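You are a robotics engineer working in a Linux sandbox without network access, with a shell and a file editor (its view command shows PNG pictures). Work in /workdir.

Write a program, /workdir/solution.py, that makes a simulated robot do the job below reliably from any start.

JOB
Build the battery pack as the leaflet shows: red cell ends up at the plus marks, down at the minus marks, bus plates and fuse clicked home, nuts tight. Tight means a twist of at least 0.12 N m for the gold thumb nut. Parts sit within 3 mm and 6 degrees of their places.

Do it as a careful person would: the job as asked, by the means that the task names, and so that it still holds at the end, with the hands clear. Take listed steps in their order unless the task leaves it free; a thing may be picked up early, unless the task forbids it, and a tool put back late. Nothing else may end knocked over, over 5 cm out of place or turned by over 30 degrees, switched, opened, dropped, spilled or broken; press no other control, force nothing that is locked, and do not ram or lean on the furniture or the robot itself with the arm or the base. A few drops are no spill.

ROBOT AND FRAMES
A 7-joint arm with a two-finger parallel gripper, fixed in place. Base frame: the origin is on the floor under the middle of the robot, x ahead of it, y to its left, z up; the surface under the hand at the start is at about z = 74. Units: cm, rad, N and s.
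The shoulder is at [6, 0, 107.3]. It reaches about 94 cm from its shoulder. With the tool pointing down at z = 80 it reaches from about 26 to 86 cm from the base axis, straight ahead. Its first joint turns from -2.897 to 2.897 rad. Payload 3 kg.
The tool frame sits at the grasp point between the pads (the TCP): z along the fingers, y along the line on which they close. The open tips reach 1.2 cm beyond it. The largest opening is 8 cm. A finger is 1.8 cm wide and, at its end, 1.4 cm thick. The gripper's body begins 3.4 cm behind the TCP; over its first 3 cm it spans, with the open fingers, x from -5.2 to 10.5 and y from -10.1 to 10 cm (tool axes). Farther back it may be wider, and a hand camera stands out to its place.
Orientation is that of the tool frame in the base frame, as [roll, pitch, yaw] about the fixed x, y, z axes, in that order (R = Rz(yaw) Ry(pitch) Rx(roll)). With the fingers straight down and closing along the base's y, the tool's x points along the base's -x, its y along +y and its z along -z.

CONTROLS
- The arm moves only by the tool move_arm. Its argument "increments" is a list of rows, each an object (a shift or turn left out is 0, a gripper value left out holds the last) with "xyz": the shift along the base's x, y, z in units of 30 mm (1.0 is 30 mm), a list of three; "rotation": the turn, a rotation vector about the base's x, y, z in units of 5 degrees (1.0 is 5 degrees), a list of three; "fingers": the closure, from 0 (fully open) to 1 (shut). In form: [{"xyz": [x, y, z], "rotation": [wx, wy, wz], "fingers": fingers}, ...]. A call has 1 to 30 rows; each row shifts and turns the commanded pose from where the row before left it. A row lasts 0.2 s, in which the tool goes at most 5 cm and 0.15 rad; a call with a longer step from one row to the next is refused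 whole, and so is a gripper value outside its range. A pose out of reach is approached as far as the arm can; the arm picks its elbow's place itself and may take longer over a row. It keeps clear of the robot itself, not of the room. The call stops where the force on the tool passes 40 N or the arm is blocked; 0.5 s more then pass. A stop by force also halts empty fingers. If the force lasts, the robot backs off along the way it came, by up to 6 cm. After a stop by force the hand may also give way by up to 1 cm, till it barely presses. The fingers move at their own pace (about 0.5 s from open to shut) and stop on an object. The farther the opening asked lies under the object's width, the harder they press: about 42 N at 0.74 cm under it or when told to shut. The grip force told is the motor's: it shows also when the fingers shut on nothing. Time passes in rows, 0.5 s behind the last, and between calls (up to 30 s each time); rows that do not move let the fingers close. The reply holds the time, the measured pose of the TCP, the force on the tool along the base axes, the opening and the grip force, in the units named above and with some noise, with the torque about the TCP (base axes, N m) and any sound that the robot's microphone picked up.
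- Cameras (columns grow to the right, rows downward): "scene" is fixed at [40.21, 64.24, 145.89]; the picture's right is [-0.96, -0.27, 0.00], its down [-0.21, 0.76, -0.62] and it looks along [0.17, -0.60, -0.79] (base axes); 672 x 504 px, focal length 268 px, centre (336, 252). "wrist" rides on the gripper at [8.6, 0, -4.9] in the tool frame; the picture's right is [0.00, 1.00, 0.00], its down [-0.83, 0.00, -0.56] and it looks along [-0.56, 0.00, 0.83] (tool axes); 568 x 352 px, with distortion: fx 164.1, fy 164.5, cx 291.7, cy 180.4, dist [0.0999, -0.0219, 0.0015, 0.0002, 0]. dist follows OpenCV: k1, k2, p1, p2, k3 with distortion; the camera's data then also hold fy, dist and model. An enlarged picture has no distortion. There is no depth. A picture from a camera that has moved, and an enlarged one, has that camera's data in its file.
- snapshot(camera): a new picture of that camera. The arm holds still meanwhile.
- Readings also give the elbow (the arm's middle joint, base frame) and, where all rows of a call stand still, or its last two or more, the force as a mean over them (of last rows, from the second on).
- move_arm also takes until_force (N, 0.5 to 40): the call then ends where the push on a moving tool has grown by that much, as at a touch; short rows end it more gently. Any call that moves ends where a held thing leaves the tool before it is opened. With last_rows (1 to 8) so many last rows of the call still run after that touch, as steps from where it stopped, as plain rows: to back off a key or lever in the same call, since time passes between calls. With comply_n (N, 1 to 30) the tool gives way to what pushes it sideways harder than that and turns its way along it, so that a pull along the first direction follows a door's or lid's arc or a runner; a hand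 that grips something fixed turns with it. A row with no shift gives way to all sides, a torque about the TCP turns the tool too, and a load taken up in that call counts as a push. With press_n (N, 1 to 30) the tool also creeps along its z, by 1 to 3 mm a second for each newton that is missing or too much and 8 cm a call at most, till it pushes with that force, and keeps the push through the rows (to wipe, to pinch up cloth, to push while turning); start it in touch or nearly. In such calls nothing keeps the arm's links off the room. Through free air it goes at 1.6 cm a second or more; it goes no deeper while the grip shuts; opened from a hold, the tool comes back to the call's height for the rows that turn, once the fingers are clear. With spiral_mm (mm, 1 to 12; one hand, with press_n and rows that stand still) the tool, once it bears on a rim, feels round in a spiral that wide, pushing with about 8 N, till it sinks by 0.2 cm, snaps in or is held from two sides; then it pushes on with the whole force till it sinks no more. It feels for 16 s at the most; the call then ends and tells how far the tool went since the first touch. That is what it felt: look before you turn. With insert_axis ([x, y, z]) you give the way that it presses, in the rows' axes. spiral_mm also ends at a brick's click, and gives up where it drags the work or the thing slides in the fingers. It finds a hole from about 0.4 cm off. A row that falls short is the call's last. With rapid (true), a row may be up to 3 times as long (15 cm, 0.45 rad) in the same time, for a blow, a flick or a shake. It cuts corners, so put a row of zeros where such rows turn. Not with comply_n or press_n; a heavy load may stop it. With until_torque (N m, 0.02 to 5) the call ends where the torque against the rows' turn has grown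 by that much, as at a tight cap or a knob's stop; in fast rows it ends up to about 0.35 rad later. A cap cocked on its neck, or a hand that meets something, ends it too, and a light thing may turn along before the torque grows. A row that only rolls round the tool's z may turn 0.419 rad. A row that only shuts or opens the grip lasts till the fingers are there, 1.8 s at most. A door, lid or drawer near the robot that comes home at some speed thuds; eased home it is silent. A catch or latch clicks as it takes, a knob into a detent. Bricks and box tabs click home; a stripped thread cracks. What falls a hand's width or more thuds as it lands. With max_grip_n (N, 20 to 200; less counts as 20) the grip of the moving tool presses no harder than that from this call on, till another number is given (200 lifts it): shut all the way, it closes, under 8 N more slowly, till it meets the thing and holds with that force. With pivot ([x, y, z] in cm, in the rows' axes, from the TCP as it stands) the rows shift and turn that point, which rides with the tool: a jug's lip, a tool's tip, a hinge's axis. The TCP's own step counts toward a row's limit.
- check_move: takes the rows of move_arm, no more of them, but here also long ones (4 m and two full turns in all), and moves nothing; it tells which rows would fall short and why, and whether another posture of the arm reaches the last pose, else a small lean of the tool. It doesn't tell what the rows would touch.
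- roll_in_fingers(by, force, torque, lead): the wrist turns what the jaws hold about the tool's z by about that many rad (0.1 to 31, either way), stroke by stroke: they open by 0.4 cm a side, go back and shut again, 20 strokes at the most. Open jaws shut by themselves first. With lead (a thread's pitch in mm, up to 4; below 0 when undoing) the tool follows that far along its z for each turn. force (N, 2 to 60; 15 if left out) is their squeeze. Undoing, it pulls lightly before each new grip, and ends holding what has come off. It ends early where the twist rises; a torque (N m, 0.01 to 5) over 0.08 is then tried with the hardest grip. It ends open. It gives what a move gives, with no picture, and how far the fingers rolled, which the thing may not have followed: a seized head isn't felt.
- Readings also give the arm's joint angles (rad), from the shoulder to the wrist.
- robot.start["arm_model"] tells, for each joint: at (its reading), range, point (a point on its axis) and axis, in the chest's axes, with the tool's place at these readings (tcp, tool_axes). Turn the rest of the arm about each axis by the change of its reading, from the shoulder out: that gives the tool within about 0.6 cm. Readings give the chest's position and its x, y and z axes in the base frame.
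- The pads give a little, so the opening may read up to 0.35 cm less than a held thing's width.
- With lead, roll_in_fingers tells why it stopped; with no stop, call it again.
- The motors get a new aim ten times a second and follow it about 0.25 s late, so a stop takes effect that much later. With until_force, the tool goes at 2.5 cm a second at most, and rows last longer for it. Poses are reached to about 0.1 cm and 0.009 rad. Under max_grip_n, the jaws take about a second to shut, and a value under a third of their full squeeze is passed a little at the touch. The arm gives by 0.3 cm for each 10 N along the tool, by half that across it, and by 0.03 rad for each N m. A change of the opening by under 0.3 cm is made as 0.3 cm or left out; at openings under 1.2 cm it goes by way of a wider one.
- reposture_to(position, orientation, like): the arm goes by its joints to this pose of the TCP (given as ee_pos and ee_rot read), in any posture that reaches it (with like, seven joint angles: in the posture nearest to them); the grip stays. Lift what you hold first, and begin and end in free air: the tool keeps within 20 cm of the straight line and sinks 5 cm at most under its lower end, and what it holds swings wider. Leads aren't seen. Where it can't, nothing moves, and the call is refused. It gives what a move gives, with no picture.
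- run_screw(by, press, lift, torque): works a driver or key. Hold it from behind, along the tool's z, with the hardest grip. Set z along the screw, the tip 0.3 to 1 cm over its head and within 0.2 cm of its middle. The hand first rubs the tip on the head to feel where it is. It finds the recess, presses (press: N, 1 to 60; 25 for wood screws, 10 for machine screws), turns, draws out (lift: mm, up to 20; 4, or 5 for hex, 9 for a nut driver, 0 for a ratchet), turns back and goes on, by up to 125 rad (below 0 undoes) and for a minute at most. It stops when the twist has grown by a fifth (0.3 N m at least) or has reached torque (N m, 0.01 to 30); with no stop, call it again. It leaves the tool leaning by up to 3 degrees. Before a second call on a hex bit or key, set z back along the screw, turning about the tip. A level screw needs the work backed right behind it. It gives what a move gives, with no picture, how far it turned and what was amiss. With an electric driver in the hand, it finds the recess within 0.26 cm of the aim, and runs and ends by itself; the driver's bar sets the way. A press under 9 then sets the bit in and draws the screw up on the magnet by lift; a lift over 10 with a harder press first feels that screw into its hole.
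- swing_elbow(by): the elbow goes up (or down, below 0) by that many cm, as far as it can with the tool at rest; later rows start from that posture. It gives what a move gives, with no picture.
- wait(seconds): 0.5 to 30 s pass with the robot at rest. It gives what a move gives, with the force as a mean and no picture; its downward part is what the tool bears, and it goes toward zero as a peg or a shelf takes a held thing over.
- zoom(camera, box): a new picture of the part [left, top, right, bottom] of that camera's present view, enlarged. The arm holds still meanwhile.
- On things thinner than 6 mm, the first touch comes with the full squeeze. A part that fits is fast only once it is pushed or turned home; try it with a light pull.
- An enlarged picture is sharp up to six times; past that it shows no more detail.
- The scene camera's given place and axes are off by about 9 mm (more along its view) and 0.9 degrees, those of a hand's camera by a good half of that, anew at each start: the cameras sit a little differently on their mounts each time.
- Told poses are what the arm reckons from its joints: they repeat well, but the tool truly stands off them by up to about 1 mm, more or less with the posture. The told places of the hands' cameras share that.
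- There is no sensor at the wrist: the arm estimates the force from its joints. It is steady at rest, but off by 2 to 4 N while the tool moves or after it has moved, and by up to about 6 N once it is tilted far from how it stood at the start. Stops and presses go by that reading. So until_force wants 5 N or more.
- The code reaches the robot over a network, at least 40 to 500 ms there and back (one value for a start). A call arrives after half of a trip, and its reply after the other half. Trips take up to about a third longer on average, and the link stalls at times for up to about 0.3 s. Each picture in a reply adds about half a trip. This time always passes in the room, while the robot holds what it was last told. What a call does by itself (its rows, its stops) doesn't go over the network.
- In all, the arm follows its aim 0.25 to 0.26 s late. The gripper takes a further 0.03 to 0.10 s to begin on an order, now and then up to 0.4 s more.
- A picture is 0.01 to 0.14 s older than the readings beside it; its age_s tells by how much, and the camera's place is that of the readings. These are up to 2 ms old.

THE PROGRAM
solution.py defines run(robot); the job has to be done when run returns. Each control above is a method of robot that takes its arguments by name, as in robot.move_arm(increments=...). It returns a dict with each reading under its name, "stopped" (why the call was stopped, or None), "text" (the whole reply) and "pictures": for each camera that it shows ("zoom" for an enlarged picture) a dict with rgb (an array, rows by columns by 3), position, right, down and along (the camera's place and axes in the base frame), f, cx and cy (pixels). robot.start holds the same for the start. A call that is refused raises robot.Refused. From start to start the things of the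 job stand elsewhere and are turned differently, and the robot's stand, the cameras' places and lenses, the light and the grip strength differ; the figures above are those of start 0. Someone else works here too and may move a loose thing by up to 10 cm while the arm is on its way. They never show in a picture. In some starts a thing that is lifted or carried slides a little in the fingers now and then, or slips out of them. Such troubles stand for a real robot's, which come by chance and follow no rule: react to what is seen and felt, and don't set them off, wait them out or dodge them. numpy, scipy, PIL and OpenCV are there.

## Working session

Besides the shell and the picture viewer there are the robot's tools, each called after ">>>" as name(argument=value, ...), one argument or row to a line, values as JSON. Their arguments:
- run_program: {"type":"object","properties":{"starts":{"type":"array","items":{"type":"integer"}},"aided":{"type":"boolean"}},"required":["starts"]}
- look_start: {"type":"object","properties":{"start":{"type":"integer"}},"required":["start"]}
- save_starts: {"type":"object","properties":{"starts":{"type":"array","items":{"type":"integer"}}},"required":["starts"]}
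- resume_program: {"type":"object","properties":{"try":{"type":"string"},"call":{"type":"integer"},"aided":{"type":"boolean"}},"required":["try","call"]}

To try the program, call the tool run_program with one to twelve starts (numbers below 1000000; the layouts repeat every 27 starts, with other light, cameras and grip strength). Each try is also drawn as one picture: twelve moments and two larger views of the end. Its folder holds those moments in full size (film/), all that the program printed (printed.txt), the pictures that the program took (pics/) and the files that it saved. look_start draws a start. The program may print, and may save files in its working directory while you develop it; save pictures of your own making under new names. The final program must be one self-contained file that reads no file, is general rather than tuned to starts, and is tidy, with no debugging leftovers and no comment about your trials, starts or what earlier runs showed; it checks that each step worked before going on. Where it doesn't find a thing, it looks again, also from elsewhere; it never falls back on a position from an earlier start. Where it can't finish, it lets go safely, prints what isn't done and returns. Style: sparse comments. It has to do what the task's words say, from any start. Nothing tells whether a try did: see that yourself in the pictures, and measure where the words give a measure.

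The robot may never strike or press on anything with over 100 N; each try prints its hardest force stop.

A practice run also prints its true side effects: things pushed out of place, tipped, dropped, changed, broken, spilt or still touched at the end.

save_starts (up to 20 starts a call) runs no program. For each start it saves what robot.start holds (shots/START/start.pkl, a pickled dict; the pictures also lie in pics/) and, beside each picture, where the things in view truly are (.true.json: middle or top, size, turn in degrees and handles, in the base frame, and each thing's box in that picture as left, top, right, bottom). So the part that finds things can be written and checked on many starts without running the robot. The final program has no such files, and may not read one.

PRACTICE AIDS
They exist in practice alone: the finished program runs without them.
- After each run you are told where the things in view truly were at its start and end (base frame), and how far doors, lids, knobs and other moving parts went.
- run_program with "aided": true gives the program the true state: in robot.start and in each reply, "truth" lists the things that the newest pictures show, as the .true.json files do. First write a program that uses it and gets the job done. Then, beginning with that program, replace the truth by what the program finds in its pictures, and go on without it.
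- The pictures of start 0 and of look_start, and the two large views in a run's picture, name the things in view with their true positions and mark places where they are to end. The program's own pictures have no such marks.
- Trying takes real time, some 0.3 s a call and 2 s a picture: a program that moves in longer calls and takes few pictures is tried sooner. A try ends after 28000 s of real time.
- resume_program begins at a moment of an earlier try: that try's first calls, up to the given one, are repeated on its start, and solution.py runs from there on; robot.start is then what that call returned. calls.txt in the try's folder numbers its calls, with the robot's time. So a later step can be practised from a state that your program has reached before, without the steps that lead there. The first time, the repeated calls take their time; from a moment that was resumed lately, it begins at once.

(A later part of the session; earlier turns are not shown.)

```bash
cd /workdir && sed -n 1,380p src/f_job.py
```

```text
# ---------------------------------------------------------------- the job

SEARCH_BOX, SURVEY_BOX = (100, 0, 480, 235), (112, 4, 472, 226)
STOCK = {CELL: 8, SPACER: 1, PLATE: 2, LID: 1, NUT: 2, FUSE: 1}
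DECKS = {CELL: 7.9, SPACER: 7.9, PLATE: 8.1, LID: 9.58, NUT: 9.58}      # where a part may land on the pack


@dataclass(eq=False)
class Slot:
    """A place in the pack, in the holder's frame."""
    name: str
    shape: Shape
    T: np.ndarray
    entry: float            # how far above its seat the part first meets the pack
    tried: bool = False
    clicks: int = 0         # those heard before the part went in
    tight: bool = False
    done: bool = False


def slots():
    """The places of the pack in the leaflet's order."""
    result = []
    for red_up in (True, False):
        for x, y in product(COLUMNS[not red_up::2], (1.25, -1.25)):
            T = shift(x, y, CELL_Z + 3.5) @ spin(x=0 if red_up else PI)
            result.append(Slot(f"red-{'up' if red_up else 'down'} cell at ({x}, {y})", CELL, T, RIM_Z - CELL_Z))
    result.append(Slot("spacer", SPACER, shift(z=SPACER_Z), POST_Z - SPACER_Z))
    result += [Slot(f"bus plate {k + 1}", PLATE, shift(x, 0, PLATE_Z), 0.6) for k, x in enumerate(PEGS)]
    result.append(Slot("lid", LID, shift(z=LID_Z), POST_Z - LID_Z))
    result += [Slot(f"nut {k + 1}", NUT, shift(x, 0, NUT_Z), POST_Z - NUT_Z) for k, x in enumerate(POSTS)]
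    result.append(Slot("fuse", FUSE, shift(SOCKET, 0, FUSE_Z), 1.25))
    return result


def faces(thing, T):
    """Whether a thing stands the same way up as the pose."""
    return thing.T[:3, 2] @ T[:3, 2] > 0.8


class Job:
    def __init__(self, robot):
        self.arm = Arm(robot)
        self.lens = robot.start["pictures"]["wrist"]
        self.mount = np.eye(4)
        self.wood = None
        self.holder = None
        self.slots = slots()
        self.fixtures, self.loose = [], []
        self.spots = []
        self.held = None        # the shape and grasp of what is in the fingers
        self.stale = True

    # -- what is known

    @property
    def bench(self):
        return self.holder.T[2, 3]

    def seat(self, slot):
        return self.holder.T @ slot.T

    def pack(self):
        return [self.holder] + [Thing(s.shape, self.seat(s)) for s in self.slots if s.done]

    def things(self, without=None):
        return [t for t in self.pack() + self.fixtures + self.loose if t is not without]

    def neighbours(self, thing):
        return [t for t in self.things(thing) if t.shape.colours and apart(t.T, thing.T) < 22]

    def room(self, without=None):
        return Room(self.holder.T[:3, 3], self.things(without))

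    def hand(self):
        return fingers(self.arm.T, self.arm.opening)

    def in_hand(self):
        shape, grasp = self.held
        return Thing(shape, self.arm.T @ grasp.held)

    # -- moving about

    def route(self, start, goal, room, held):
        load = np.zeros((0, 3))
        if held:
            load = place(held[1].held, np.vstack([skin(s, 0.7) for s in held[0].solids]))
        return room.route(start, goal, self.arm.opening, load)

    def travel(self, goal, room=None):
        room = room or self.room()
        route = self.route(self.arm.T, goal, room, self.held)
        if route and not self.arm.reaches(route):
            self.arm.straighten()
            route = self.route(self.arm.T, goal, room, self.held)
        if route is None:
            raise Setback("no free way for the hand")
        self.arm.travel(route, 3.0 if self.held else 4.0)

    # -- looking

    def view(self, box):
        view = View(self.arm.picture(box), self.wood, self.mount)
        view.explain(self.hand())
        return view

    def zoom(self, points, pad):
        """An enlarged picture of some points and what is round them."""
        q = place(inv(self.arm.T @ CAMERA @ self.mount), points)
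        q = (q[:, None] + level(ring(0, 0, pad, 8), 0)).reshape(-1, 3)
        xy = q[:, :2] / np.maximum(q[:, 2:], 1)
        r2 = np.minimum((xy ** 2).sum(1, keepdims=True), 2.5)
        k1, k2 = self.lens["dist"][:2]
        uv = xy * (1 + k1 * r2 + k2 * r2 ** 2) * self.lens["f"] + (self.lens["cx"], self.lens["cy"])
        size = np.array(self.lens["rgb"].shape[1::-1])
        half = size * np.clip((np.ptp(uv, axis=0) / size).max(), 1 / 5, 0.75) / 2
        middle = np.clip((uv.min(0) + uv.max(0)) / 2, half, size - half)
        return self.view(np.r_[middle - half, middle + half])

    def look_at(self, thing, like, others, distance):
        """Goes to a pose, turned much like a given one, with a clear view of a thing."""
        room = self.room()
        points = thing.middle + 0.8 * (thing.corners - thing.middle)
        points = points[points[:, 2] > thing.middle[2] - 0.5]
        options = []
        for yaw, lean, far in product(np.arange(12) * PI / 6, (0, -0.3, -0.55, 0.3), (distance, distance + 5)):
            T = tool(thing.middle, heading(-like[:2, 0]) + yaw, lean) @ shift(0.8, 0, -far)
            eye = place(T, CAMERA[:3, 3])
            steep = np.arctan2(norm((eye - thing.middle)[:2]), eye[2] - thing.middle[2])
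            cost = strain(T) + norm(rotvec(T @ inv(like))) + 12 * max(0.4 - steep, 0) + 0.1 * far
            if cost < np.inf:
                options.append((cost, T, eye))
        best = (np.inf, None)
        for cost, T, eye in sorted(options, key=lambda o: o[0]):
            if cost < best[0] and room.cost(T, 8, 8) < np.inf:
                best = min(best, (cost + 8 * hidden(points, eye, others, 0.1).mean(), T), key=lambda b: b[0])
        if best[1] is None:
            raise Setback(f"no place to look at the {thing.shape.name} from")
        self.travel(best[1], room)
        return self.zoom(thing.corners, 1.5)

    def find_holder(self):
        """Sweeps the bench for the holder, then calibrates the camera on it."""
        arm = self.arm
        scene = arm.robot.start["pictures"]["scene"]
        ahead = scene["position"] + scene["along"] * (BENCH_Z - scene["position"][2]) / scene["along"][2]
        first = heading(ahead[:2] - SHOULDER[:2])
        for radius, turn in product((46, 58, 52), (0, 0.6, -0.6, 1.2, -1.2, 1.8, -1.8)):
            try:
                if abs(first + turn) < 2 and self.spot_holder(from_polar((radius, first + turn, HIGH, 0, 0, 0))):
                    return True
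            except Setback as setback:
                print(setback)
                arm.straighten()
        return False

    def spot_holder(self, T):
        self.arm.grip(8)
        self.glide(T)
        picture = self.arm.picture(SEARCH_BOX)
        self.wood = wood_colour(picture["rgb"])
        if self.wood is None:
            return False
        self.holder = find_holder(View(picture, self.wood, self.mount), BENCH_Z)
        return self.holder is not None and self.calibrate()

    def glide(self, goal):
        """A move well above the bench."""
        a, b = to_polar(self.arm.T), to_polar(goal)
        across = [from_polar(np.r_[p[:2], max(a[2], b[2]), p[3:]]) for p in np.linspace(a, b, 12)]
        self.arm.travel([self.arm.T, *across, goal], 4.0)

    def calibrate(self):
        views = []
        ahead = heading(self.holder.T[:2, 3] - SHOULDER[:2])
        for turn, side in ((0, 7), (0, -7), (-1.4, 0), (1.57, 0), (3.0, 0)):
            T = tool(self.holder.T[:3, 3] + 19 * UP, ahead + turn) @ shift(y=side)
            self.glide(T)
            views.append(self.zoom(place(self.holder.T, level(rect(0, 0, 7, 2.7), 4)), 3.5))
        result = calibrate(self.holder, views)
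        if result is None:
            return False
        mount, holder, jig = result
        red = plus_columns(holder, views) > 0.3
        if red[1]:
            holder.T, red = holder.T @ spin(z=PI), red[::-1]
        if list(red) != [True, False, True, False]:
            return False
        self.mount, self.holder, self.fixtures = mount, holder, [jig]
        self.wood = np.median([w for w in (self.wood, *(v.wood for v in views)) if w is not None], axis=0)
        self.touch_post()
        return True

    def touch_post(self):
        """Ties the heights that the camera sees to those that the fingers feel."""
        arm = self.arm
        tip = place(self.holder.T, (POSTS[0], 0, POST_Z))
        arm.grip(0)
        self.glide(tool(tip + (TIP + 2) * UP, heading(tip[:2] - SHOULDER[:2])) @ shift(y=0.5))
        if arm.lower(tip[2] + TIP - 1.5, 6, 0.15):
            error = arm.T[2, 3] + 0.03 - TIP - tip[2]
            DEBUG("touch", error)
            self.mount = inv(CAMERA) @ shift(z=-error) @ CAMERA @ self.mount
            for thing in (self.holder, *self.fixtures):
                thing.T = shift(z=error) @ thing.T
        arm.rise(4)

    def survey(self, wide=False):
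        """Finds all that is not yet in the pack."""
        centre = self.holder.T[:3, 3]
        ahead = self.holder.T[:3, 1] * np.sign(self.holder.T[:2, 1] @ (centre - SHOULDER)[:2])
        frame = pose(centre, (0, 0, heading(ahead)))
        sides = (-45, -27, -9, 9, 27, 45) if wide else (-27, -9, 9, 27)
        if self.arm.twisted:
            self.arm.straighten()
        self.arm.grip(8)
        views = []
        for k, u in enumerate((-15, -3, 9)):
            for v in sides[::(-1) ** k]:
                for back in range(0, 30, 3):
                    T = tool(place(frame, (u - back, v, 23 + 2 * wide)), heading(ahead) + 0.3 * wide)
                    if strain(T) < np.inf:
                        self.travel(T)
                        views.append(self.view(SURVEY_BOX))
                        break
        self.read_survey(views, frame, wide)

    def read_survey(self, views, frame, wide):
        ahead = frame[:3, 0]
        grid = bench_grid(frame, (-28, 36), (-58, 58) if wide else (-44, 44), 0.35)
        bare = np.uint8(sum(v.colours(grid) == WOOD for v in views) > 1)
        shut = np.zeros(grid.shape[:2], np.uint8)
        self.fixtures = [t for t in self.fixtures if t.shape in (JIG, TRAY, STAND)]
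        for blob in backdrop(views, grid, ahead):
            foot = cv2.convexHull(grid[blob][:, :2].astype(np.float32))[:, 0]
            top = [level(foot + 15 * ahead[:2] + s * frame[:2, 1], self.bench + 30) for s in (-3, 3)]
            wall = Solid(np.vstack([level(foot, self.bench), level(foot, self.bench + 1), *top]))
            self.fixtures.append(Thing(Shape("leaflet", [wall], [], []), np.eye(4)))
            shut |= cv2.dilate(np.uint8(blob), np.ones((5, 5)))
        self.loose = []
        for thing, view in product(self.things(), views):
            if thing.shape.colours:
                view.explain(thing, thing.shape.colours + [RED] * (thing is self.holder))
        for group in ((TRAY,), (CELL,), (LID,), (PLATE, FUSE), (SPACER,), (STAND,), (NUT,), (FUSE,)):
            self.seek(group, views, grid, shut > 0)
        for height in {RIM_Z} | {DECKS.get(t.shape, RIM_Z) for t in self.pack()[-1:]}:
            self.seek(STOCK, views, bench_grid(self.holder.T @ shift(z=height - 0.4), (-7, 7), (-3.5, 3.5), 0.35))
        clear = cv2.distanceTransform(np.pad(bare, 1), cv2.DIST_L2, 5)[1:-1, 1:-1] * 0.35
        self.spots = [(grid[i, j], clear[i, j]) for i, j in np.argwhere(clear > 3.5) if i % 9 == 0 and j % 9 == 0]
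        self.stale = False
        DEBUG("survey", self, views)

    def missing(self, shape):
        return STOCK.get(shape, 1) - sum(t.shape is shape for t in self.things())

    def seek(self, shapes, views, grid, shut=None):
        known = [t for t in self.things() if t.shape.colours]
        for thing in detect({shape: self.missing(shape) for shape in shapes}, views, grid, known, shut):
            (self.loose if thing.shape in STOCK else self.fixtures).append(thing)

    def relook(self, thing, like):
        """Checks from close by that a loose thing is where it was, and refines its pose."""
        self.arm.grip(8)
        others = self.neighbours(thing)
        view = self.look_at(thing, like, others, 9 + 0.8 * thing.shape.radius)
        for other in others:
            view.explain(other, other.shape.colours)
        others.append(self.hand())
        guesses = [colour_search(thing, [view], (0.8, 0.8, 0, 0, 0, 0.15)), thing]
        if thing.shape is NUT:
            grid = bench_grid(shift(*thing.middle[:2], self.bench), (-3, 3), (-3, 3), 0.2)
            guesses += [t for t, _ in candidates(NUT, [view], grid, 1, others)]

        def refit(guess):
            return refine(guess, [view], resting_spread(guess), others, reaches=(12, 8, 6, 4, 3, 2))

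        jitter = np.sign(resting_spread(thing)) * (0.5, 0.5, 0, 0, 0, 0.1)
        fitted, support = retried(max(map(refit, guesses), key=support_of), 0.72, pose(thing.middle), jitter, refit)
        DEBUG("relook", view, fitted, support, colour_merit(fitted, [view]), thing, others)
        if support < 0.45 or colour_merit(fitted, [view]) <= 0:
            raise Setback(f"the {thing.shape.name} is no longer where it was seen")
        thing.T = fitted.T

    def still_there(self, thing):
        """A last look at a thing from just above it."""
        view = self.zoom(thing.corners, 0.7)
        others = [self.hand()] + self.neighbours(thing)
        if len(view.edge_samples(thing, others)) < 25:
            return True
        fitted, support = refine(thing, [view], resting_spread(thing), others, reaches=(16, 10, 6, 4, 3, 2))
        DEBUG("near", view, fitted, support, colours_agree(thing, view, others), thing, others)
        return apart(fitted.T, thing.T) < 0.4 and support > 0.35 and (support > 0.5 or colours_agree(thing, view, others))

    def measure_held(self):
        """Finds how the part really sits in the fingers."""
        shape, grasp = self.held
        T, thing = self.arm.T, self.in_hand()
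        if abs(self.arm.opening - grasp.width + 0.08) > 0.4:
            raise Setback(f"the {shape.name} is not properly in the fingers")
        view = self.zoom(thing.corners, 0.7)
        others = [self.hand()] + self.neighbours(thing)
        points, colours = probes_of(thing)
        shown = (colours != AROUND) & (view.colours(points) != KNOWN) & ~hidden(points, view.eye, others[1:], 0.1)
        # A part that slides does so downward, or it swings about the line between the pads.
        frame = pose(T[:3, 3], (0, 0, heading(T[:2, 1]) - PI / 2))
        guesses = [thing]
        for reach in (0, 0.6) if shown.any() else ():
            step = hunt(lambda P, s: EVIDENCE[colours[shown], view.colours(P)].sum(1) - 3 * abs(s).sum(1),
                        points[shown], frame, (reach, 0, 0.9, 0, 0.35, 0))
            guesses.append(Thing(shape, moved(thing.T, frame, step)))
        wide, fits = (20, 14, 9, 6, 4, 3, 2), []
        long = shape in (SPACER, LID)

        def refit(guess, reaches=wide, across=0.02, twist=0.005 * long):
            return refine(guess, [view], (across, 0.01, 0.1, twist, 0.02, twist), others, frame, reaches)

        for guess, reaches, across in product(guesses, (wide[3:], wide), (0, 0.02)):
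            fit = refit(guess, reaches, across)
            strayed = 0 if long else abs((fit[0].middle - thing.middle) @ frame[:3, 0])
            fits.append((fit, fit[1] - min(1.5 * strayed, 0.2) - 0.03 * (guess is not thing)))
        fitted, support = retried(max(fits, key=support_of)[0], 0.6, frame, (0.3, 0, 0.4, 0, 0.3, 0), refit)
        twisted = retried(refit(fitted, twist=0.02), 0.6, frame, (0.3, 0, 0.4, 0.1, 0.3, 0.1), lambda t: refit(t, twist=0.02))
        if twisted[1] > support + 0.1:
            fitted, support = twisted
        DEBUG("held", view, fitted, support, T, grasp, others)
        if support > 0.55:
            grasp.held = inv(T) @ fitted.T
        return support > 0.55

    def view_pack(self, turn):
        """A picture of the pack from one side, and what may hide it there."""
        self.arm.grip(8)
        azimuth = heading(self.holder.T[:2, 3] - SHOULDER[:2])
        across = self.holder.T[:3, 1] * np.sign(np.cos(heading(self.holder.T[:2, 1]) - azimuth))
        self.travel(tool(place(self.holder.T, (0, 0, 19)), heading(across) + turn) @ shift(x=1.5))
        view = self.zoom(place(self.holder.T, np.vstack([level(rect(0, 0, 7, 2.7), z) for z in (2, 12)])), 0.8)
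        return view, [self.hand()] + [t for t in self.loose if apart(t.T, self.holder.T) < 15]

    def inspect(self, slot):
        """Looks at the pack and updates its pose. Returns the slot's part, if it is there."""
        for turn in (0, 0.9, -0.9):
            view, others = self.view_pack(turn)
            pack = Thing(joined(self.pack(), self.holder.T), self.holder.T)
            part = Thing(slot.shape, self.seat(slot))
            pack, support = refine(pack, [view], (0.1, 0.1, 0, 0, 0, 0.02), others + [part])
            DEBUG("pack", view, pack, support, self.holder, others)
            if support > 0.5:
                self.holder.T = pack.T
            others += self.pack()
            seat, fits = self.seat(slot), []
            if slot.shape is CELL:
                foot = pose(seat[:3, 3] - 3.5 * UP)
                fits.append(refine(Thing(CELL, seat), [view], (0.01, 0.01, 0, 0.02, 0.02, 0), others, foot, (9, 6, 4, 3, 2)))
            else:
                play = (0.01, 0.01, 0.2, 0.01, 0.01, 0.02 * (slot.shape.fold > 0))
                for height in np.arange(0, slot.entry + 0.1, 0.3):
                    fits.append(refine(Thing(slot.shape, shift(z=height) @ seat), [view], play, others))
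            fits = [(t, s) for t, s in fits if apart(t.T, seat) < 0.3 and colours_agree(t, view, others)] or fits[:1]
            found, support = max(fits, key=lambda fit: fit[1] - 0.03 * (fit[0].T - seat)[2, 3])
            DEBUG("part", view, found, support, (found.T - seat)[:3, 3], others, colours_agree(found, view, others))
            if support > 0.6 and apart(found.T, seat) < 0.3 and colours_agree(found, view, others):
                return found
        return None

    # -- handling

    def goals(self, slot):
        """Poses at which the slot's part may be let go, with their costs."""
        goals = [(T, 0) for T in turned(self.seat(slot), slot.shape.fold)]
        if slot.shape is CELL:
            goals += [(shift(z=1.85) @ T, 3) for T, _ in goals]
        if slot.shape is FUSE:
            goals += [(shift(z=0.45) @ T, 1) for T, _ in goals]
        if slot.shape is NUT:
            goals = [(shift(z=0.45) @ T, 0) for T, _ in goals]
        return goals

    def resting_places(self, thing, rest):
```

```bash
cd /workdir && sed -n 380,710p src/f_job.py
```

```text
    def resting_places(self, thing, rest):
        """Poses on bare bench for a thing, with their costs."""
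        scored = []
        for spot, clear in self.spots:
            gaps = [norm((t.corners - spot)[:, :2], axis=1).min() for t in self.things(thing)]
            gap = min(clear + 2, *gaps) - thing.shape.radius * (thing.shape is not CELL)
            radius = norm((spot - SHOULDER)[:2])
            if gap > 3 and clear > thing.shape.radius:
                scored.append((0.03 * norm(spot - thing.middle) + 0.35 * max(11 - gap, 0) + 0.12 * max(abs(radius - 52) - 8, 0), spot))
        chosen = []
        for cost, spot in sorted(scored, key=lambda s: s[0]):
            if len(chosen) < 3 and all(norm(spot - other) > 8 for _, other in chosen):
                chosen.append((cost, spot))
        square = heading(self.holder.T[:2, 0])
        upright = thing.shape.fold == 0 and abs(rest[2, 2]) > 0.5
        rolls = turned(rest, 0) if standing(thing) and not upright and thing.shape.fold == 0 else [rest]
        tips = (0, -0.33, 0.33) if thing.shape is NUT else (0,)
        goals = [(pose(spot + 1.5 * abs(tip) * UP, (0, 0, square + k * PI / 6)) @ spin(y=tip) @ roll,
                  cost + 6 * abs(tip) + (0 if upright else 1.5 * (k % 3 > 0)))
                 for (cost, spot), k, roll, tip in product(chosen, range(12), rolls, tips)]
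        if thing.shape is FUSE:
            # It will be fetched from there with the fingers leaning steeply toward its blades.
            room = self.room(thing)
            goals = [(T @ spin(z=side), cost + 2 * room.cost(tool(T[:3, 3] + 1.3 * UP, heading(T[:2, 2]), 0.82), 2.86, 4.2))
                     for (T, cost), side in product(goals, (0, PI))]
        return goals

    def choose(self, thing, goals, room, limit):
        """The best grasp (of those that cost less than the limit) and landing that the arm can really reach."""
        choices = [grasp for grasp in grasps(thing, room) if grasp.cost < limit]
        for cost, grasp, T, goal in plans(choices, goals, room)[:8]:
            there = self.route(self.arm.T, grasp.T, room, None)
            onward = self.route(grasp.T, T, room, (thing.shape, grasp))
            if there and onward and self.arm.reaches(there) and self.arm.reaches(there[:-2:6] + there[-2:] + onward[1:]):
                return cost, grasp, T, goal
        return None

    def pick(self, thing, goals, limit=np.inf):
        """Picks a thing up for one of the goals; returns that goal."""
        arm, room = self.arm, self.room(thing)
        if arm.twisted:
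            arm.straighten()
        plan = self.choose(thing, goals, room, limit)
        for _ in range(2):
            if plan:
                self.relook(thing, plan[1].T)
                plan = self.choose(thing, goals, room, limit + 1)
            if plan is None:
                return None
            _, grasp, _, goal = plan
            DEBUG("plan", thing, plan)
            near = shift(z=max(thing.corners[:, 2].max() - grasp.T[2, 3] + TIP + 0.3, 0) + 0.7) @ grasp.T
            arm.grip(grasp.opening)
            self.travel(near, room)
            arm.settle(near, 0.1)
            if self.still_there(thing):
                break
            arm.rise(3)
        else:
            raise Setback(f"the {thing.shape.name} is not between the fingers")
        if not arm.descend(grasp.T[2, 3]):
            raise Setback(f"the fingers met something above the {thing.shape.name}")
        if arm.state["stopped"]:
            arm.rise(0.1)
        now = arm.T
        arm.grip(0)
        self.loose.remove(thing)
        if abs(arm.opening - grasp.width + 0.08) > 0.4:
            arm.grip(grasp.opening)
            raise Setback(f"the fingers did not close on the {thing.shape.name}")
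        grasp.held = inv(grasp.T) @ shift(z=grasp.T[2, 3] - now[2, 3]) @ grasp.T @ grasp.held
        self.held = thing.shape, grasp
        arm.rise(2.2, 0.8)
        self.measure_held()
        return goal

    def line_up(self, goal, height, room):
        """Brings the held part to a height over its goal, and corrects for how it sits."""
        arm, (shape, grasp) = self.arm, self.held
        hover = max(height + 0.8, np.ptp(place(goal, shape.corners)[:, 2]) + 0.8)
        T = goal @ inv(grasp.held)
        for _ in range(3):
            self.travel(shift(z=hover) @ T, room)
            before = self.in_hand().corners
            if not self.measure_held():
                raise Setback(f"can't make out the {shape.name} in the fingers")
            T = goal @ inv(grasp.held)
            if room.cost(shift(z=height) @ T, grasp.width, grasp.width) == np.inf:
                raise Setback(f"the {shape.name} has turned too far in the fingers")
            if abs(self.in_hand().corners - before).max() < 0.5:
                break
        arm.settle(shift(z=hover) @ T, 0.1)
        if not arm.descend(T[2, 3] + height):
            raise Setback(f"something is in the way of the {shape.name}")
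        arm.settle(shift(z=height) @ T)
        return T

    def let_go(self, rise=3.0):
        self.arm.grip(self.held[1].width + RELEASE)
        self.held = None
        self.arm.rise(rise, 1.2)

    def put_down(self, goal):
        shape, room = self.held[0], self.room()
        T = self.line_up(goal, 1.0, room)
        if not self.arm.lower(T[2, 3] - 0.5, 6, 0.25) or self.arm.T[2, 3] > T[2, 3] + 0.6:
            raise Setback(f"the {shape.name} did not come to rest as expected")
        self.arm.rise(0.05)
        thing = Thing(shape, goal)
        self.let_go(max(thing.corners[:, 2].max() - T[2, 3], 0) + 2.5)
        self.loose.append(thing)
        self.stale |= shape is NUT

    def move_aside(self, thing, wanted):
        """Puts a thing on bare bench: the wanted way up if it can, else as it is or on its side."""
        rests = sorted(thing.shape.rests, key=lambda rest: abs(rest[2, 2] - wanted[2, 2]))
        for rest in rests[:2]:
            goal = self.pick(thing, self.resting_places(thing, rest))
            if goal is not None:
                self.put_down(goal)
                return True
        return False

    def blockers(self, thing):
        """The fewest loose things that stand in the way of grasping a thing."""
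        centre = self.holder.T[:3, 3]
        rooms = [(t, Room(centre, [t])) for t in self.neighbours(thing) if t in self.loose]
        options = [(grasp.cost, [t for t, room in rooms if room.cost(grasp.T, grasp.width, grasp.opening) == np.inf])
                   for grasp in grasps(thing, Room(centre, self.pack() + self.fixtures))[:40]]
        return min(options, key=lambda o: o[0] + 3 * len(o[1]), default=(0, []))[1]

    def free(self, thing, wanted, depth=2):
        """Moves a thing aside, or else one that is in the way of it."""
        return self.move_aside(thing, wanted) or depth and any(self.free(t, t.T, depth - 1) for t in self.blockers(thing))

    def insert(self, slot, goal):
        """Lowers the held part into its place; feels for the way in where it meets a rim."""
        arm = self.arm
        short = goal[2, 3] - self.seat(slot)[2, 3]
        enough = {CELL: slot.entry - 0.6, PLATE: 0.3, NUT: 0.68, FUSE: 0.8}.get(slot.shape, 0.35)
        slot.tried, slot.clicks = True, arm.clicks
        for _ in range(4):
            T = self.line_up(goal, slot.entry - short + 0.6, self.room())
            seat = T[2, 3] - short
            arm.lower(T[2, 3] if short and slot.shape is not NUT else seat - 0.4, 8, 0.25)
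            if arm.T[2, 3] - seat > enough:
                DEBUG("blocked", arm.T[2, 3] - seat)
                arm.feel(10, 3)
                if arm.T[2, 3] - seat > enough:
                    arm.lower(T[2, 3], 12, 0.25)
            if arm.T[2, 3] - seat <= enough:
                break
            arm.rise(seat + slot.entry + 0.6 - arm.T[2, 3], 1.0)
        else:
            raise Setback(f"the {slot.shape.name} does not go in")
        DEBUG("in", arm.T[2, 3] - seat)
        if slot.shape is NUT:
            return self.tighten(slot)
        if slot.shape in (PLATE, FUSE) and not short:
            arm.lower(seat - 2, 27, 0.1)
            DEBUG("pressed", arm.T[2, 3] - seat)
            arm.rise(0.05)
        self.let_go()

    def over(self, slot, height):
        """The best upright pose of the hand over a slot."""
        room, seat = self.room(), self.seat(slot)
        poses = [tool(seat[:3, 3] + height * UP, heading(seat[:2, 0]) + k * PI / 2) for k in range(4)]
        return min(poses, key=lambda T: room.cost(T, self.arm.opening, self.arm.opening) + abs(to_polar(T)[3] - 0.5))

    def press_home(self, slot):
        arm = self.arm
        top = slot.shape.corners[:, 2].max() + TIP
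        T = self.over(slot, top + slot.entry + 1)
        self.travel(shift(z=1.5) @ T)
        arm.grip(0)
        arm.settle(T, 0.1)
        arm.lower(self.seat(slot)[2, 3] + top - 2.5, 33 if slot.shape in (PLATE, FUSE) else 15, 0.12)
        DEBUG("pressed home", arm.T[2, 3] - self.seat(slot)[2, 3] - top)
        arm.rise(3)

    def tighten(self, slot):
        arm = self.arm
        T = self.over(slot, 0.5 + 0.3 + TIP)
        if not self.held or tilt(arm.T @ DOWN) > 0.03:
            if self.held:
                self.let_go(2)
            arm.grip(3)
            self.travel(shift(z=2) @ T)
            arm.settle(shift(z=2) @ T)
            arm.lower(T[2, 3])
        self.held = None
        for _ in range(5):
            arm.call("roll_in_fingers", by=31, force=15, torque=0.2, lead=0.8)
            text = arm.state["text"]
            if "rose to the torque" in text or "hold nothing" in text:
                break
        DEBUG("tight", arm.T[2, 3] - self.seat(slot)[2, 3] - TIP)
        arm.grip(3)
        arm.rise(3)
        slot.tight = "rose to the torque" in text

    def fast(self, slot):
        """Whether the slot's part has clicked home or is tight, if it is of a kind that must."""
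        return self.arm.clicks > slot.clicks if slot.shape in (PLATE, FUSE) else slot.tight or slot.shape is not NUT

    def finish(self, slot):
        """Checks that the slot's part is in its place, and makes it fast where it is not yet."""
        for goes_left in (3, 2, 1, 0):
            part = self.inspect(slot)
            if part is None:
                return False
            height = (part.T - self.seat(slot))[2, 3]
            slot.done = height < 0.27 and self.fast(slot)
            if slot.done:
                return True
            if goes_left:
                (self.tighten if slot.shape is NUT else self.press_home)(slot)
        if slot.shape is NUT or self.arm.clicks > slot.clicks:
            raise Setback("it does not go home")
        slot.tried = False
        self.loose.append(part)
        return True

    def fill(self, slot, attempt):
        """One go at a slot: fetches a part for it and fits it, or makes one fit to be fetched."""
        if slot.tried and self.finish(slot):
            return
        slot.tried = slot.tight = False
        if self.stale:
            self.survey()
        seat = self.seat(slot)
        if self.missing(slot.shape) and not any(t.shape is slot.shape and faces(t, seat) for t in self.loose):
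            self.survey(wide=True)
        for thing in self.loose:
            if thing.shape is not slot.shape and self.on_pack(thing) and self.free(thing, np.eye(4)):
                return
        parts = sorted((t for t in self.loose if t.shape is slot.shape), key=lambda t: apart(t.T, seat))
        if not parts:
            raise Setback(f"no {slot.shape.name} in sight")
        ready = [t for t in parts if faces(t, seat) or slot.shape is not CELL]
        if self.on_pack(parts[0]):
            parts, ready = parts[:1], [t for t in ready if t is parts[0]]
        for thing in ready:
            goal = self.pick(thing, self.goals(slot), 4.5 if slot.shape is FUSE and attempt == 0 else np.inf)
            if goal is not None:
                self.insert(slot, goal)
                if not self.finish(slot):
                    raise Setback("it is not in its place")
                return
        for thing in ready + sorted((t for t in parts if t not in ready), key=standing):
            if self.free(thing, seat):
                return
        raise Setback(f"no way to take hold of a {slot.shape.name}")

    def on_pack(self, thing):
        return (abs(place(inv(self.holder.T), thing.middle)[:2]) < (7, 3.5)).all()

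    def set_aside(self):
        """Sets what is in the fingers down on bare bench."""
        arm, thing, room = self.arm, self.in_hand(), self.room()
        arm.rise(max(self.bench + 12 - thing.corners[:, 2].min(), 0.5))
        rests = sorted(thing.shape.rests, key=lambda rest: abs(rest[2, 2] - thing.T[2, 2]))
        for rest in rests[:2]:
            for _, T, _ in landings(self.held[1], self.resting_places(thing, rest), room)[:5]:
                route = self.route(arm.T, shift(z=1.5) @ T, room, self.held)
                if route and arm.reaches(route):
                    return arm.travel(route, 3.0)

    def recover(self):
        """Gets the hand empty and clear after a setback."""
        arm = self.arm
        for step in (self.set_aside, lambda: arm.lower(self.bench)):
            if self.held and arm.opening > 0.4:
                with suppress(Setback):
                    step()
        self.stale, self.held = True, None
        with suppress(Setback):
            arm.grip(arm.opening + RELEASE)
            arm.rise(max(self.bench + 16 - arm.T[2, 3], 1))

    def awkward(self):
        """A part that will be hard to fetch once the pack has grown, and the way up that it needs."""
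        cells = [t for t in self.loose if t.shape is CELL]
        for thing in cells:
            if not standing(thing):
                yield thing, spin(x=0 if sum(t.T[2, 2] > 0.8 for t in cells) < 4 else PI)
        for thing in [t for t in self.loose if t not in cells]:
            k = max(k for k, slot in enumerate(self.slots) if slot.shape is thing.shape)
            pack = [self.holder] + [Thing(s.shape, self.seat(s)) for s in self.slots[:k]]
            later = [t for t in self.loose if t is not thing and any(t.shape is s.shape for s in self.slots[k:])]
            choices = grasps(thing, Room(self.holder.T[:3, 3], pack + self.fixtures + later))
            if not choices or choices[0].cost > 6:
                yield thing, thing.T

    def prepare(self):
        """While the holder is still low, stands up lying cells and moves parts out of tight corners."""
        for _ in range(12):
            try:
                if self.stale:
                    self.survey()
                if not any(self.free(thing, wanted) for thing, wanted in self.awkward()):
                    return
            except Setback as setback:
                print(setback)
                self.recover()

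    def assemble(self):
        for slot in self.slots:
            DEBUG("slot", self, slot)
            for attempt in range(10):
                try:
                    if not slot.done:
                        self.fill(slot, attempt)
                except Setback as setback:
                    print(f"{slot.name}: {setback}")
                    self.recover()
            if not slot.done:
                return


def run(robot):
    job = Job(robot)
    if job.find_holder():
        job.prepare()
        job.assemble()
    left = [slot.name for slot in job.slots if not slot.done]
    print("Not done: " + "; ".join(left) if left else "The pack is built.")
```

```bash
cd /workdir && cat src/c_vision.py
```

```text
# ---------------------------------------------------------------- vision

# What the colour of a pixel (column) says for a probe of a model (row).
EVIDENCE = np.full((AROUND + 1, KNOWN + 1), -0.5)
EVIDENCE[:, WOOD] = -1.5
np.fill_diagonal(EVIDENCE, 1.0)
EVIDENCE[[GREY, BLACK], DIM] = EVIDENCE[[ORANGE, GOLD], PALE] = 0.8
EVIDENCE[GREY, [GREEN, RED]] = 0.0
EVIDENCE[AROUND] = -0.2
EVIDENCE[AROUND, WOOD] = 0.4
EVIDENCE[:, KNOWN] = 0.0

RANDOM = np.random.default_rng(0)


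def chroma(rgb):
    log = np.log(cv2.GaussianBlur(rgb.astype(np.float32), (0, 0), 0.8) + 8)
    return np.dstack([log[..., 0] - log[..., 1], log[..., 1] - log[..., 2], log.max(2)])


def wood_colour(rgb):
    c = chroma(rgb).reshape(-1, 3)
    warm = (c[:, 0] > 0.03) & (c[:, 0] < 0.35) & (c[:, 1] > 0.17) & (c[:, 1] < 0.65) & (c[:, 2] > 4.6)
    return np.median(c[warm], axis=0) if warm.mean() > 0.1 else None


def classify(rgb, wood):
    a, b, light = np.moveaxis(chroma(rgb) - wood, 2, 0)
    woody = (abs(a) < 0.1) & (abs(b) < 0.12)
    if woody.mean() > 0.1:
        light = light - np.median(light[woody])
    rules = [(b < -0.55, BLUE), ((a < -0.33) & (b > -0.3), GREEN), ((a > 0.25) & (b < 0.1), RED),
             (light < -1.05, BLACK), ((a < -0.15) & (b > -0.02) & (b < 0.25), GREEN), ((a > 0.14 + 0.13 * b) & (b >= 0.1), ORANGE),
             (b > 0.52, GOLD), ((b > 0.14) | (a > 0.13) & (b > 0), PALE),
             ((b < -0.13) & (light < -0.6), DIM), (rgb[..., 1] > 246, KNOWN), (b < -0.13, GREY)]
    return np.select(*zip(*rules), WOOD).astype(np.uint8)


class View:
    """An undistorted picture; mount is the camera's true pose in its told one."""

    def __init__(self, picture, wood, mount):
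        rgb = picture["rgb"]
        axes = np.array([picture[k] for k in ("right", "down", "along")], float).T
        self.told = pose(picture["position"], Rotation.from_matrix(axes).as_rotvec())
        self.f, self.centre = picture["f"], np.array([picture["cx"], picture["cy"]])
        self.size = np.array(rgb.shape[1::-1])
        self.image = cv2.GaussianBlur(np.sqrt(rgb.astype(np.float32) + 4) * 16, (0, 0), 0.8)
        self.remount(mount)
        self.wood = wood_colour(rgb)
        self.label = classify(rgb, wood)
        # Seen from straight above, level faces glare and lose their colour.
        u, v = np.meshgrid(*((np.arange(n) - c) / self.f for n, c in zip(self.size, self.centre)))
        rays = np.dstack([u, v, np.ones_like(u)])
        glare = rays @ -self.T[2, :3] > np.cos(0.2) * norm(rays, axis=2)
        self.label[glare & np.isin(self.label, (WOOD, GREY, DIM))] = KNOWN

    def remount(self, mount):
        self.T = self.told @ mount
        self.eye = self.T[:3, 3]

    def project(self, points):
        q = (points - self.eye) @ self.T[:3, :3]
        return q[..., :2] / np.maximum(q[..., 2:], 0.1) * self.f + self.centre

    def within(self, uv, border=0):
        return ((uv >= border) & (uv < self.size - 1 - border)).all(-1)

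    def colours(self, points):
        uv = self.project(points)
        inside = self.within(uv)
        u, v = np.moveaxis(np.where(inside[..., None], uv + 0.5, 0).astype(int), -1, 0)
        return np.where(inside, self.label[v, u], KNOWN)

    def scale(self, point):
        return self.f / max((point - self.eye) @ self.T[:3, 2], 1.0)

    def explain(self, thing, colours=None, margin=0.15):
        """Takes a thing's pixels (of the given colours, else all) out of further searches."""
        mask = np.zeros_like(self.label)
        for solid in thing.shape.solids:
            corners = place(thing.T, solid.corners)
            if ((corners - self.eye) @ self.T[:3, 2]).min() > 1:
                cv2.fillConvexPoly(mask, cv2.convexHull(self.project(corners).astype(np.int32)), 1)
        size = 2 * int(min(margin * self.scale(thing.middle), 8) + 1) + 1
        mask = cv2.dilate(mask, np.ones((size, size), np.uint8)) > 0
        self.label[mask if colours is None else mask & np.isin(self.label, [PALE, GREY, DIM, BLACK, *colours])] = KNOWN

    def edge_samples(self, thing, others):
        """The thing's edge samples that this view can see, in the thing's frame."""
        E = thing.shape.outline(place(inv(thing.T), self.eye))
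        E = E[self.within(self.project(place(thing.T, E[:, :3])), 4)]
        points = place(thing.T, E[:, :3])
        return E[~hidden(points, self.eye, [thing], -0.045) & ~hidden(points, self.eye, others, 0.03)]

    def normals(self, T, E):
        uv = self.project(place(T, E[:, :3]))
        along = self.project(place(T, E[:, :3] + 0.01 * E[:, 3:])) - uv
        along /= norm(along, axis=1, keepdims=True) + 1e-12
        return uv, along, np.c_[along[:, 1], -along[:, 0]]

    def match(self, T, E, reach):
        """The picture's edge next to each sample: place, normal, offset, and whether found."""
        uv, along, normal = self.normals(T, E)
        if not len(E):
            return uv, normal, np.zeros(0), np.zeros(0, bool)
        k = np.arange(-reach - 1, reach + 1.01, 0.5)
        profile = 0
        for side in (-1.5, 0, 1.5):
            at = (uv[:, None] + k[:, None] * normal[:, None] + side * along[:, None]).astype(np.float32)
            profile = profile + cv2.remap(self.image, at[..., 0], at[..., 1], cv2.INTER_LINEAR,
                                          borderMode=cv2.BORDER_REPLICATE) / 3
        slope = norm(profile[:, 2:] - profile[:, :-2], axis=2)
        before, here, after, k = slope[:, :-2], slope[:, 1:-1], slope[:, 2:], k[2:-2]
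        merit = np.minimum(here, 25) * (here >= after) * (here > before) * np.exp(-(k / reach) ** 2)
        i = np.arange(len(E)), merit.argmax(1)
        offset = k[i[1]] + 0.25 * (before[i] - after[i]) / np.minimum(before[i] - 2 * here[i] + after[i], -1e-6)
        found = (merit[i] > 0) & (here[i] > 3.5)
        return uv + offset[:, None] * normal, normal, offset, found


def joined(things, T):
    """One shape, in the frame T, for upright things that move together."""
    solids, edges, rods = [], [], []
    for thing in things:
        local = inv(T) @ thing.T
        solids += [Solid(place(local, s.corners)) for s in thing.shape.solids]
        edges += [np.c_[place(local, E[:, :3]), E[:, 3:] @ local[:3, :3].T] for E in thing.shape.edges]
        for x, y, r, z0, z1, n in thing.shape.rods:
            a, b = place(local, [(x, y, z0), (x, y, z1)])
            rods.append((a[0], a[1], r, a[2], b[2], n))
    return Shape("pack", solids, edges, [], rods)


def moved(T, frame, step):
    return frame @ pose(step[:3], step[3:]) @ inv(frame) @ T


def hunt(score, points, frame, spread, rounds=7, count=150):
    """The step, within the spread about the frame's axes, that gives the points their best score."""
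    local = place(inv(frame), points)
    best, span = np.zeros((1, 6)), np.array(spread, float)
    for k in range(rounds):
        steps = best[RANDOM.integers(len(best), size=count)] + RANDOM.uniform(-1, 1, (count, 6)) * span * 0.55 ** k
        steps = np.vstack([best, np.clip(steps, -1.3 * span, 1.3 * span)])
        turns = Rotation.from_rotvec(steps[:, 3:]).as_matrix()
        values = score(place(frame, local @ turns.transpose(0, 2, 1) + steps[:, None, :3]), steps)
        best = steps[np.argsort(-values)[:6]]
    return best[0]


def probes_of(thing):
    """Points of a thing with their colours, and a ring of bench around it."""
    points = np.vstack([place(thing.T, p) for _, p in thing.shape.probes])
    colours = np.concatenate([np.full(len(p), colour) for colour, p in thing.shape.probes])
    corners = thing.corners
    foot = corners[:, 2].min()
    if thing.shape is CELL:
        shown = points[:, 2] > foot + 1.7 if standing(thing) else colours != GREY
        points, colours = points[shown], colours[shown]
    padded = (corners[:, None, :2] + ring(0, 0, 0.4, 8)).reshape(-1, 2)
    rim = level(padded[ConvexHull(padded).vertices], foot)
    rim = np.vstack([rim, rim[:1]])
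    run = np.r_[0, np.cumsum(norm(np.diff(rim, axis=0), axis=1))]
    at = np.linspace(0, run[-1], 0 if thing.shape is HOLDER else 24, endpoint=False)
    rim = np.column_stack([np.interp(at, run, c) for c in rim.T])
    return np.vstack([points, rim]), np.r_[colours, np.full(len(at), AROUND)]


def colour_search(thing, views, spread):
    points, colours = probes_of(thing)
    frame = pose(thing.middle)
    step = hunt(lambda P, _: sum(EVIDENCE[colours, v.colours(P)].sum(1) for v in views), points, frame, spread)
    return Thing(thing.shape, moved(thing.T, frame, step))


def colour_merit(thing, views):
    """The evidence for a thing at its pose; 0 where the colours speak against it."""
    points, colours = probes_of(thing)
    says = np.array([EVIDENCE[colours, v.colours(points)] for v in views])
    body = says[:, colours != AROUND]
    hits, fresh = (body > 0).sum(), (body != 0).sum()
    if hits < 0.4 * body.shape[1] or hits < 0.5 * fresh or (body < -1).sum() > 0.25 * fresh:
        return 0.0
    for colour in {RED, ORANGE, BLACK} & set(colours):
        part = says[:, colours == colour]
        if (part > 0).sum() < 0.25 * (part != 0).sum():
            return 0.0
    rim = says[:, colours == AROUND]
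    if thing.shape is not CELL and (rim < 0).sum() > 3 * (rim > 0).sum() + 0.3 * rim.size:
        return 0.0
    return max(says.sum() / np.sqrt(fresh * body.shape[1]), 0.0)


def hidden(points, eye, things, margin):
    result = np.zeros(len(points), bool)
    for thing in things:
        back = inv(thing.T)
        local, local_eye = place(back, points), place(back, eye)
        for solid in thing.shape.solids:
            result |= solid.hides(local, local_eye, margin)
    return result


def colours_agree(thing, view, others):
    """Whether each of a thing's colours shows wherever the other things leave it in view."""
    for colour, points in thing.shape.probes:
        points = place(thing.T, points)
        says = EVIDENCE[colour, view.colours(points[~hidden(points, view.eye, others, 0.05)])]
        if (says != 0).sum() > 2 and (says > 0).sum() < 0.35 * (says != 0).sum():
            return False
    return True


def refine(thing, views, spread, others=(), frame=None, reaches=(6, 4, 3, 2)):
    """Fits a thing's edges to the views. Returns it and the share of its edges that agree."""
    frame = pose(thing.middle) if frame is None else frame
    spread = np.array(spread, float)
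    free = spread > 0
    step = np.zeros(6)
    samples = [v.edge_samples(thing, others) for v in views]
    count = sum(map(len, samples))
    if count < 15:
        return thing, 0.0

    def misfit(x):
        step[free] = x
        T = moved(thing.T, frame, step)
        rows = [((v.project(place(T, E[:, :3])) - uv) * normal).sum(1)[found]
                for v, E, (uv, normal, _, found) in zip(views, samples, matches)]
        return np.concatenate(rows + [0.3 * x / spread[free]] * max(1, count // 40))

    for reach in reaches:
        T = moved(thing.T, frame, step)
        matches = [v.match(T, E, reach) for v, E in zip(views, samples)]
        step[free] = least_squares(misfit, step[free], loss="cauchy", f_scale=0.25 * reach, max_nfev=12).x
    T = moved(thing.T, frame, step)
    matches = [v.match(T, E, 3) for v, E in zip(views, samples)]
    if thing.shape.fold == 0:
        T = T @ spin(z=-rotvec(inv(thing.T) @ T)[2])
    return Thing(thing.shape, T), sum((found & (abs(offset) < 1.6)).sum() for _, _, offset, found in matches) / count


def retried(fit, enough, frame, jitter, refit):
    """A fit (thing, support), bettered from guesses round it for as long as it is poor."""
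    for _ in range(8):
        if fit[1] < enough:
            guess = Thing(fit[0].shape, moved(fit[0].T, frame, RANDOM.uniform(-1, 1, 6) * jitter))
            fit = max(fit, refit(guess), key=support_of)
    return fit


def support_of(fit):
    return fit[1]


def floor_under(spot, things):
    """How much the base plate of the tray or the jig raises the bench at a spot."""
    for thing in things:
        if thing.shape in (TRAY, JIG) and (abs(place(inv(thing.T), spot))[:2] < thing.shape.corners.max(0)[:2]).all():
            return 0.4
    return 0.0


def candidates(shape, views, grid, most, known=(), shut=None):
    """Poses on the bench that the colours suggest for a shape, each with the views that show it."""
    spacing = norm(grid[0, 1] - grid[0, 0])
    found = [(Thing(FUSE, t.T @ shift(z=1.5)), views) for t in known if t.shape is STAND and shape is FUSE]
    for rest in shape.rests:
        points, colours = probes_of(Thing(shape, rest))
        points = points[colours == shape.colours[0]]
        upright = shape.fold == 0 and abs(rest[2, 2]) > 0.5
        votes = 0
        for z in np.percentile(points[:, 2], (15, 50, 85)):
            seen = np.array([v.colours(grid + z * UP) for v in views])
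            hits = (EVIDENCE[shape.colours[0], seen] > 0).sum(0) - upright * (seen == WOOD).sum(0)
            votes = votes + np.maximum(hits, 0) / np.maximum((seen != KNOWN).sum(0), 1) / 3
        if shut is not None:
            votes[shut] = 0
        widths = 0.35 * np.ptp(points[:, :2], axis=0).min(), 1.5 * shape.radius
        votes = np.subtract(*(cv2.GaussianBlur(votes, (0, 0), w / spacing) for w in widths))
        for _ in range(most):
            peak = np.unravel_index(votes.argmax(), votes.shape)
            if votes[peak] < 0.1:
                break
            spot = grid[peak]
            votes[norm(grid - spot, axis=2) < (1.6 if upright else 0.8 * shape.radius + 0.4)] = 0
            near = [v for v in views if v.within(v.project(spot + 2 * UP), -0.5 * shape.radius * v.scale(spot))]
            turns = 1 if upright else 4 // (shape.fold if shape.fold and rest[2, 2] > 0.5 else 1)
            slack = 0.8 if upright else 0.4 + 0.35 * shape.radius
            for k in range(turns if near else 0):
                start = Thing(shape, pose(spot + floor_under(spot, known) * UP, (0, 0, k * PI / 2)) @ rest)
                found.append((colour_search(start, near, (slack, slack, 0, 0, 0, 0 if upright else PI / 4)), near))
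    return found


def fit_resting(thing, views, others):
    """Fits a thing as lying flat or, where several views clearly say so, as propped on something."""
    flat = refine(thing, views, resting_spread(thing), others)
    if len(views) < 2 or flat[1] > 0.93:
        return flat
    propped = max((refine(guess, views, resting_spread(thing, True), others, reaches=reaches)
                   for guess, reaches in ((flat[0], (6, 4, 3, 2)), (thing, (12, 9, 6, 4, 3, 2)))), key=support_of)
    return propped if propped[1] > flat[1] + 0.08 else flat


def detect(counts, views, grid, known, shut=None):
    """Up to the given number of each shape, best first; their pixels are then explained."""
    pool = []
    for shape, count in counts.items():
        for thing, near in candidates(shape, views, grid, 2 * count + 4, known, shut) if count else ():
            if colour_merit(thing, near) > 0 and all(norm(t.middle - thing.middle) > 1.2 for t in known if t.shape is shape):
                thing, support = fit_resting(thing, near, known)
                pool.append((thing, near, support))
    things = []
    while True:
        pool = [(thing, near, support) for thing, near, support in pool if support > 0.4
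                and sum(t.shape is thing.shape for t in things) < counts[thing.shape]
                and all(norm(t.middle - thing.middle) > 1.5 for t in things)]
        merits = [colour_merit(thing, near) * support ** 2 for thing, near, support in pool]
        if max(merits, default=0) < 0.04:
            break
        thing, near, _ = pool.pop(int(np.argmax(merits)))
        things.append(thing)
        for v in near:
            v.explain(thing, thing.shape.colours)
    left = {shape: count - sum(t.shape is shape for t in things) for shape, count in counts.items()}
    return things and things + detect(left, views, grid, known + things, shut)


def backdrop(views, grid, ahead):
    """Where on the grid something large (the leaflet) stands behind the work."""
    spacing = norm(grid[0, 1] - grid[0, 0])
    seen = np.array([v.colours(grid) for v in views])
    unseen = (seen == KNOWN).all(0)
    covered = ~unseen & ~(seen == WOOD).any(0)
    disc = cv2.getStructuringElement(cv2.MORPH_ELLIPSE, (2 * int(1.7 / spacing) + 1,) * 2)
    count, blobs = cv2.connectedComponents(cv2.morphologyEx(covered.astype(np.uint8), cv2.MORPH_OPEN, disc))
    depth = grid @ ahead
    beyond = cv2.dilate((unseen | (depth > depth.max() - 1)).astype(np.uint8), disc) > 0
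    result = []
    for k in range(1, count):
        blob = blobs == k
        pale = (seen[:, blob] == GREY).any(0).sum() * spacing ** 2
        if pale > 25 and (blob & beyond).any() and depth[blob].min() > np.median(depth):
            result.append(blob)
    return result


def standing(thing):
    return abs(thing.T[2, 2]) > 0.8


def resting_spread(thing, propped=False):
    """How far a thing at rest may be off its assumed pose."""
    round_ = thing.shape.fold == 0 and standing(thing)
    return 1, 1, 0.15 * propped, 0.05 * propped, 0.05 * propped, 0 if round_ else 0.3


def bench_grid(frame, xs, ys, spacing):
    x, y = np.meshgrid(np.arange(*xs, spacing), np.arange(*ys, spacing))
    return place(frame, np.dstack([x, y, 0 * x]))


def find_holder(view, bench):
    grid = bench_grid(shift(*view.eye[:2], bench), (-60, 60), (-60, 60), 0.5)
    rough = [thing for thing, _ in candidates(HOLDER, [view], grid, 6) if colour_merit(thing, [view]) > 0]
    fits = [refine(thing, [view], (1, 1, 1, 0, 0, 0.3)) for thing in rough]
    holder, support = max(fits, key=support_of, default=(None, 0))
    if support < 0.7:
        return None
    holder.T[2, 3] = bench
    return holder


def plus_columns(holder, views):
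    """For each column of the holder, the share of its marks that shows red."""
    shares = []
    for x in COLUMNS:
        seen = []
        for v, y in product(views, (-2.69, 2.69)):
            if place(inv(holder.T), v.eye)[1] / y > 2:
                seen.append(v.colours(place(holder.T, np.insert(lattice(0.7, 0.7, 7, 7) + (x, 2.8), 1, y, axis=1))))
        shares.append(np.mean(np.array(seen) == RED) if seen else 0.0)
    return np.array(shares)


def calibrate(holder, views):
    """The camera's mount and the poses of holder and jig, from views all round them."""
    matched = []
    for v in views:
        rough = colour_search(holder, [v], (2, 2, 1, 0, 0, 0.15))
        fitted, support = refine(rough, [v], (1, 1, 1, 0.01, 0.01, 0.1), reaches=(9, 7, 5, 4, 3, 2))
        if support > 0.45:
            E = v.edge_samples(fitted, [])
            matched.append((v, 0, E, v.match(fitted.T, E, 2)))
    views = [m[0] for m in matched]
    if len(views) < 3:
        return None

    def unpack(x):
        mount = pose(x[:3], x[3:6])
        for v in views:
            v.remount(mount)
        return [Thing(shape, holder.T @ pose((*p[:2], 0), (0, 0, p[2])))
                for shape, p in ((HOLDER, x[6:9]), (JIG, x[6:9] + x[9:]))], mount

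    def misfit(x):
        things, _ = unpack(x)
        rows = [((v.project(place(things[k].T, E[:, :3])) - uv) * normal).sum(1)[found]
                for v, k, E, (uv, normal, _, found) in matched]
        return np.concatenate(rows + [x[9:], 50 * x[3:6]])

    x = np.zeros(12)
    for scale, reach in ((10, 4), (1, 4), (0.6, 3), (0.4, 2), (0.4, 2)):
        x = least_squares(misfit, x, loss="cauchy", f_scale=scale, x_scale="jac", max_nfev=25).x
        things, mount = unpack(x)
        matched = []
        for v, k in product(views, (0, 1)):
            E = v.edge_samples(things[k], things[:k])
            matched.append((v, k, E, v.match(things[k].T, E, reach)))
    if np.median(abs(misfit(x))) > 0.6:
        return None
    return mount, *things
```

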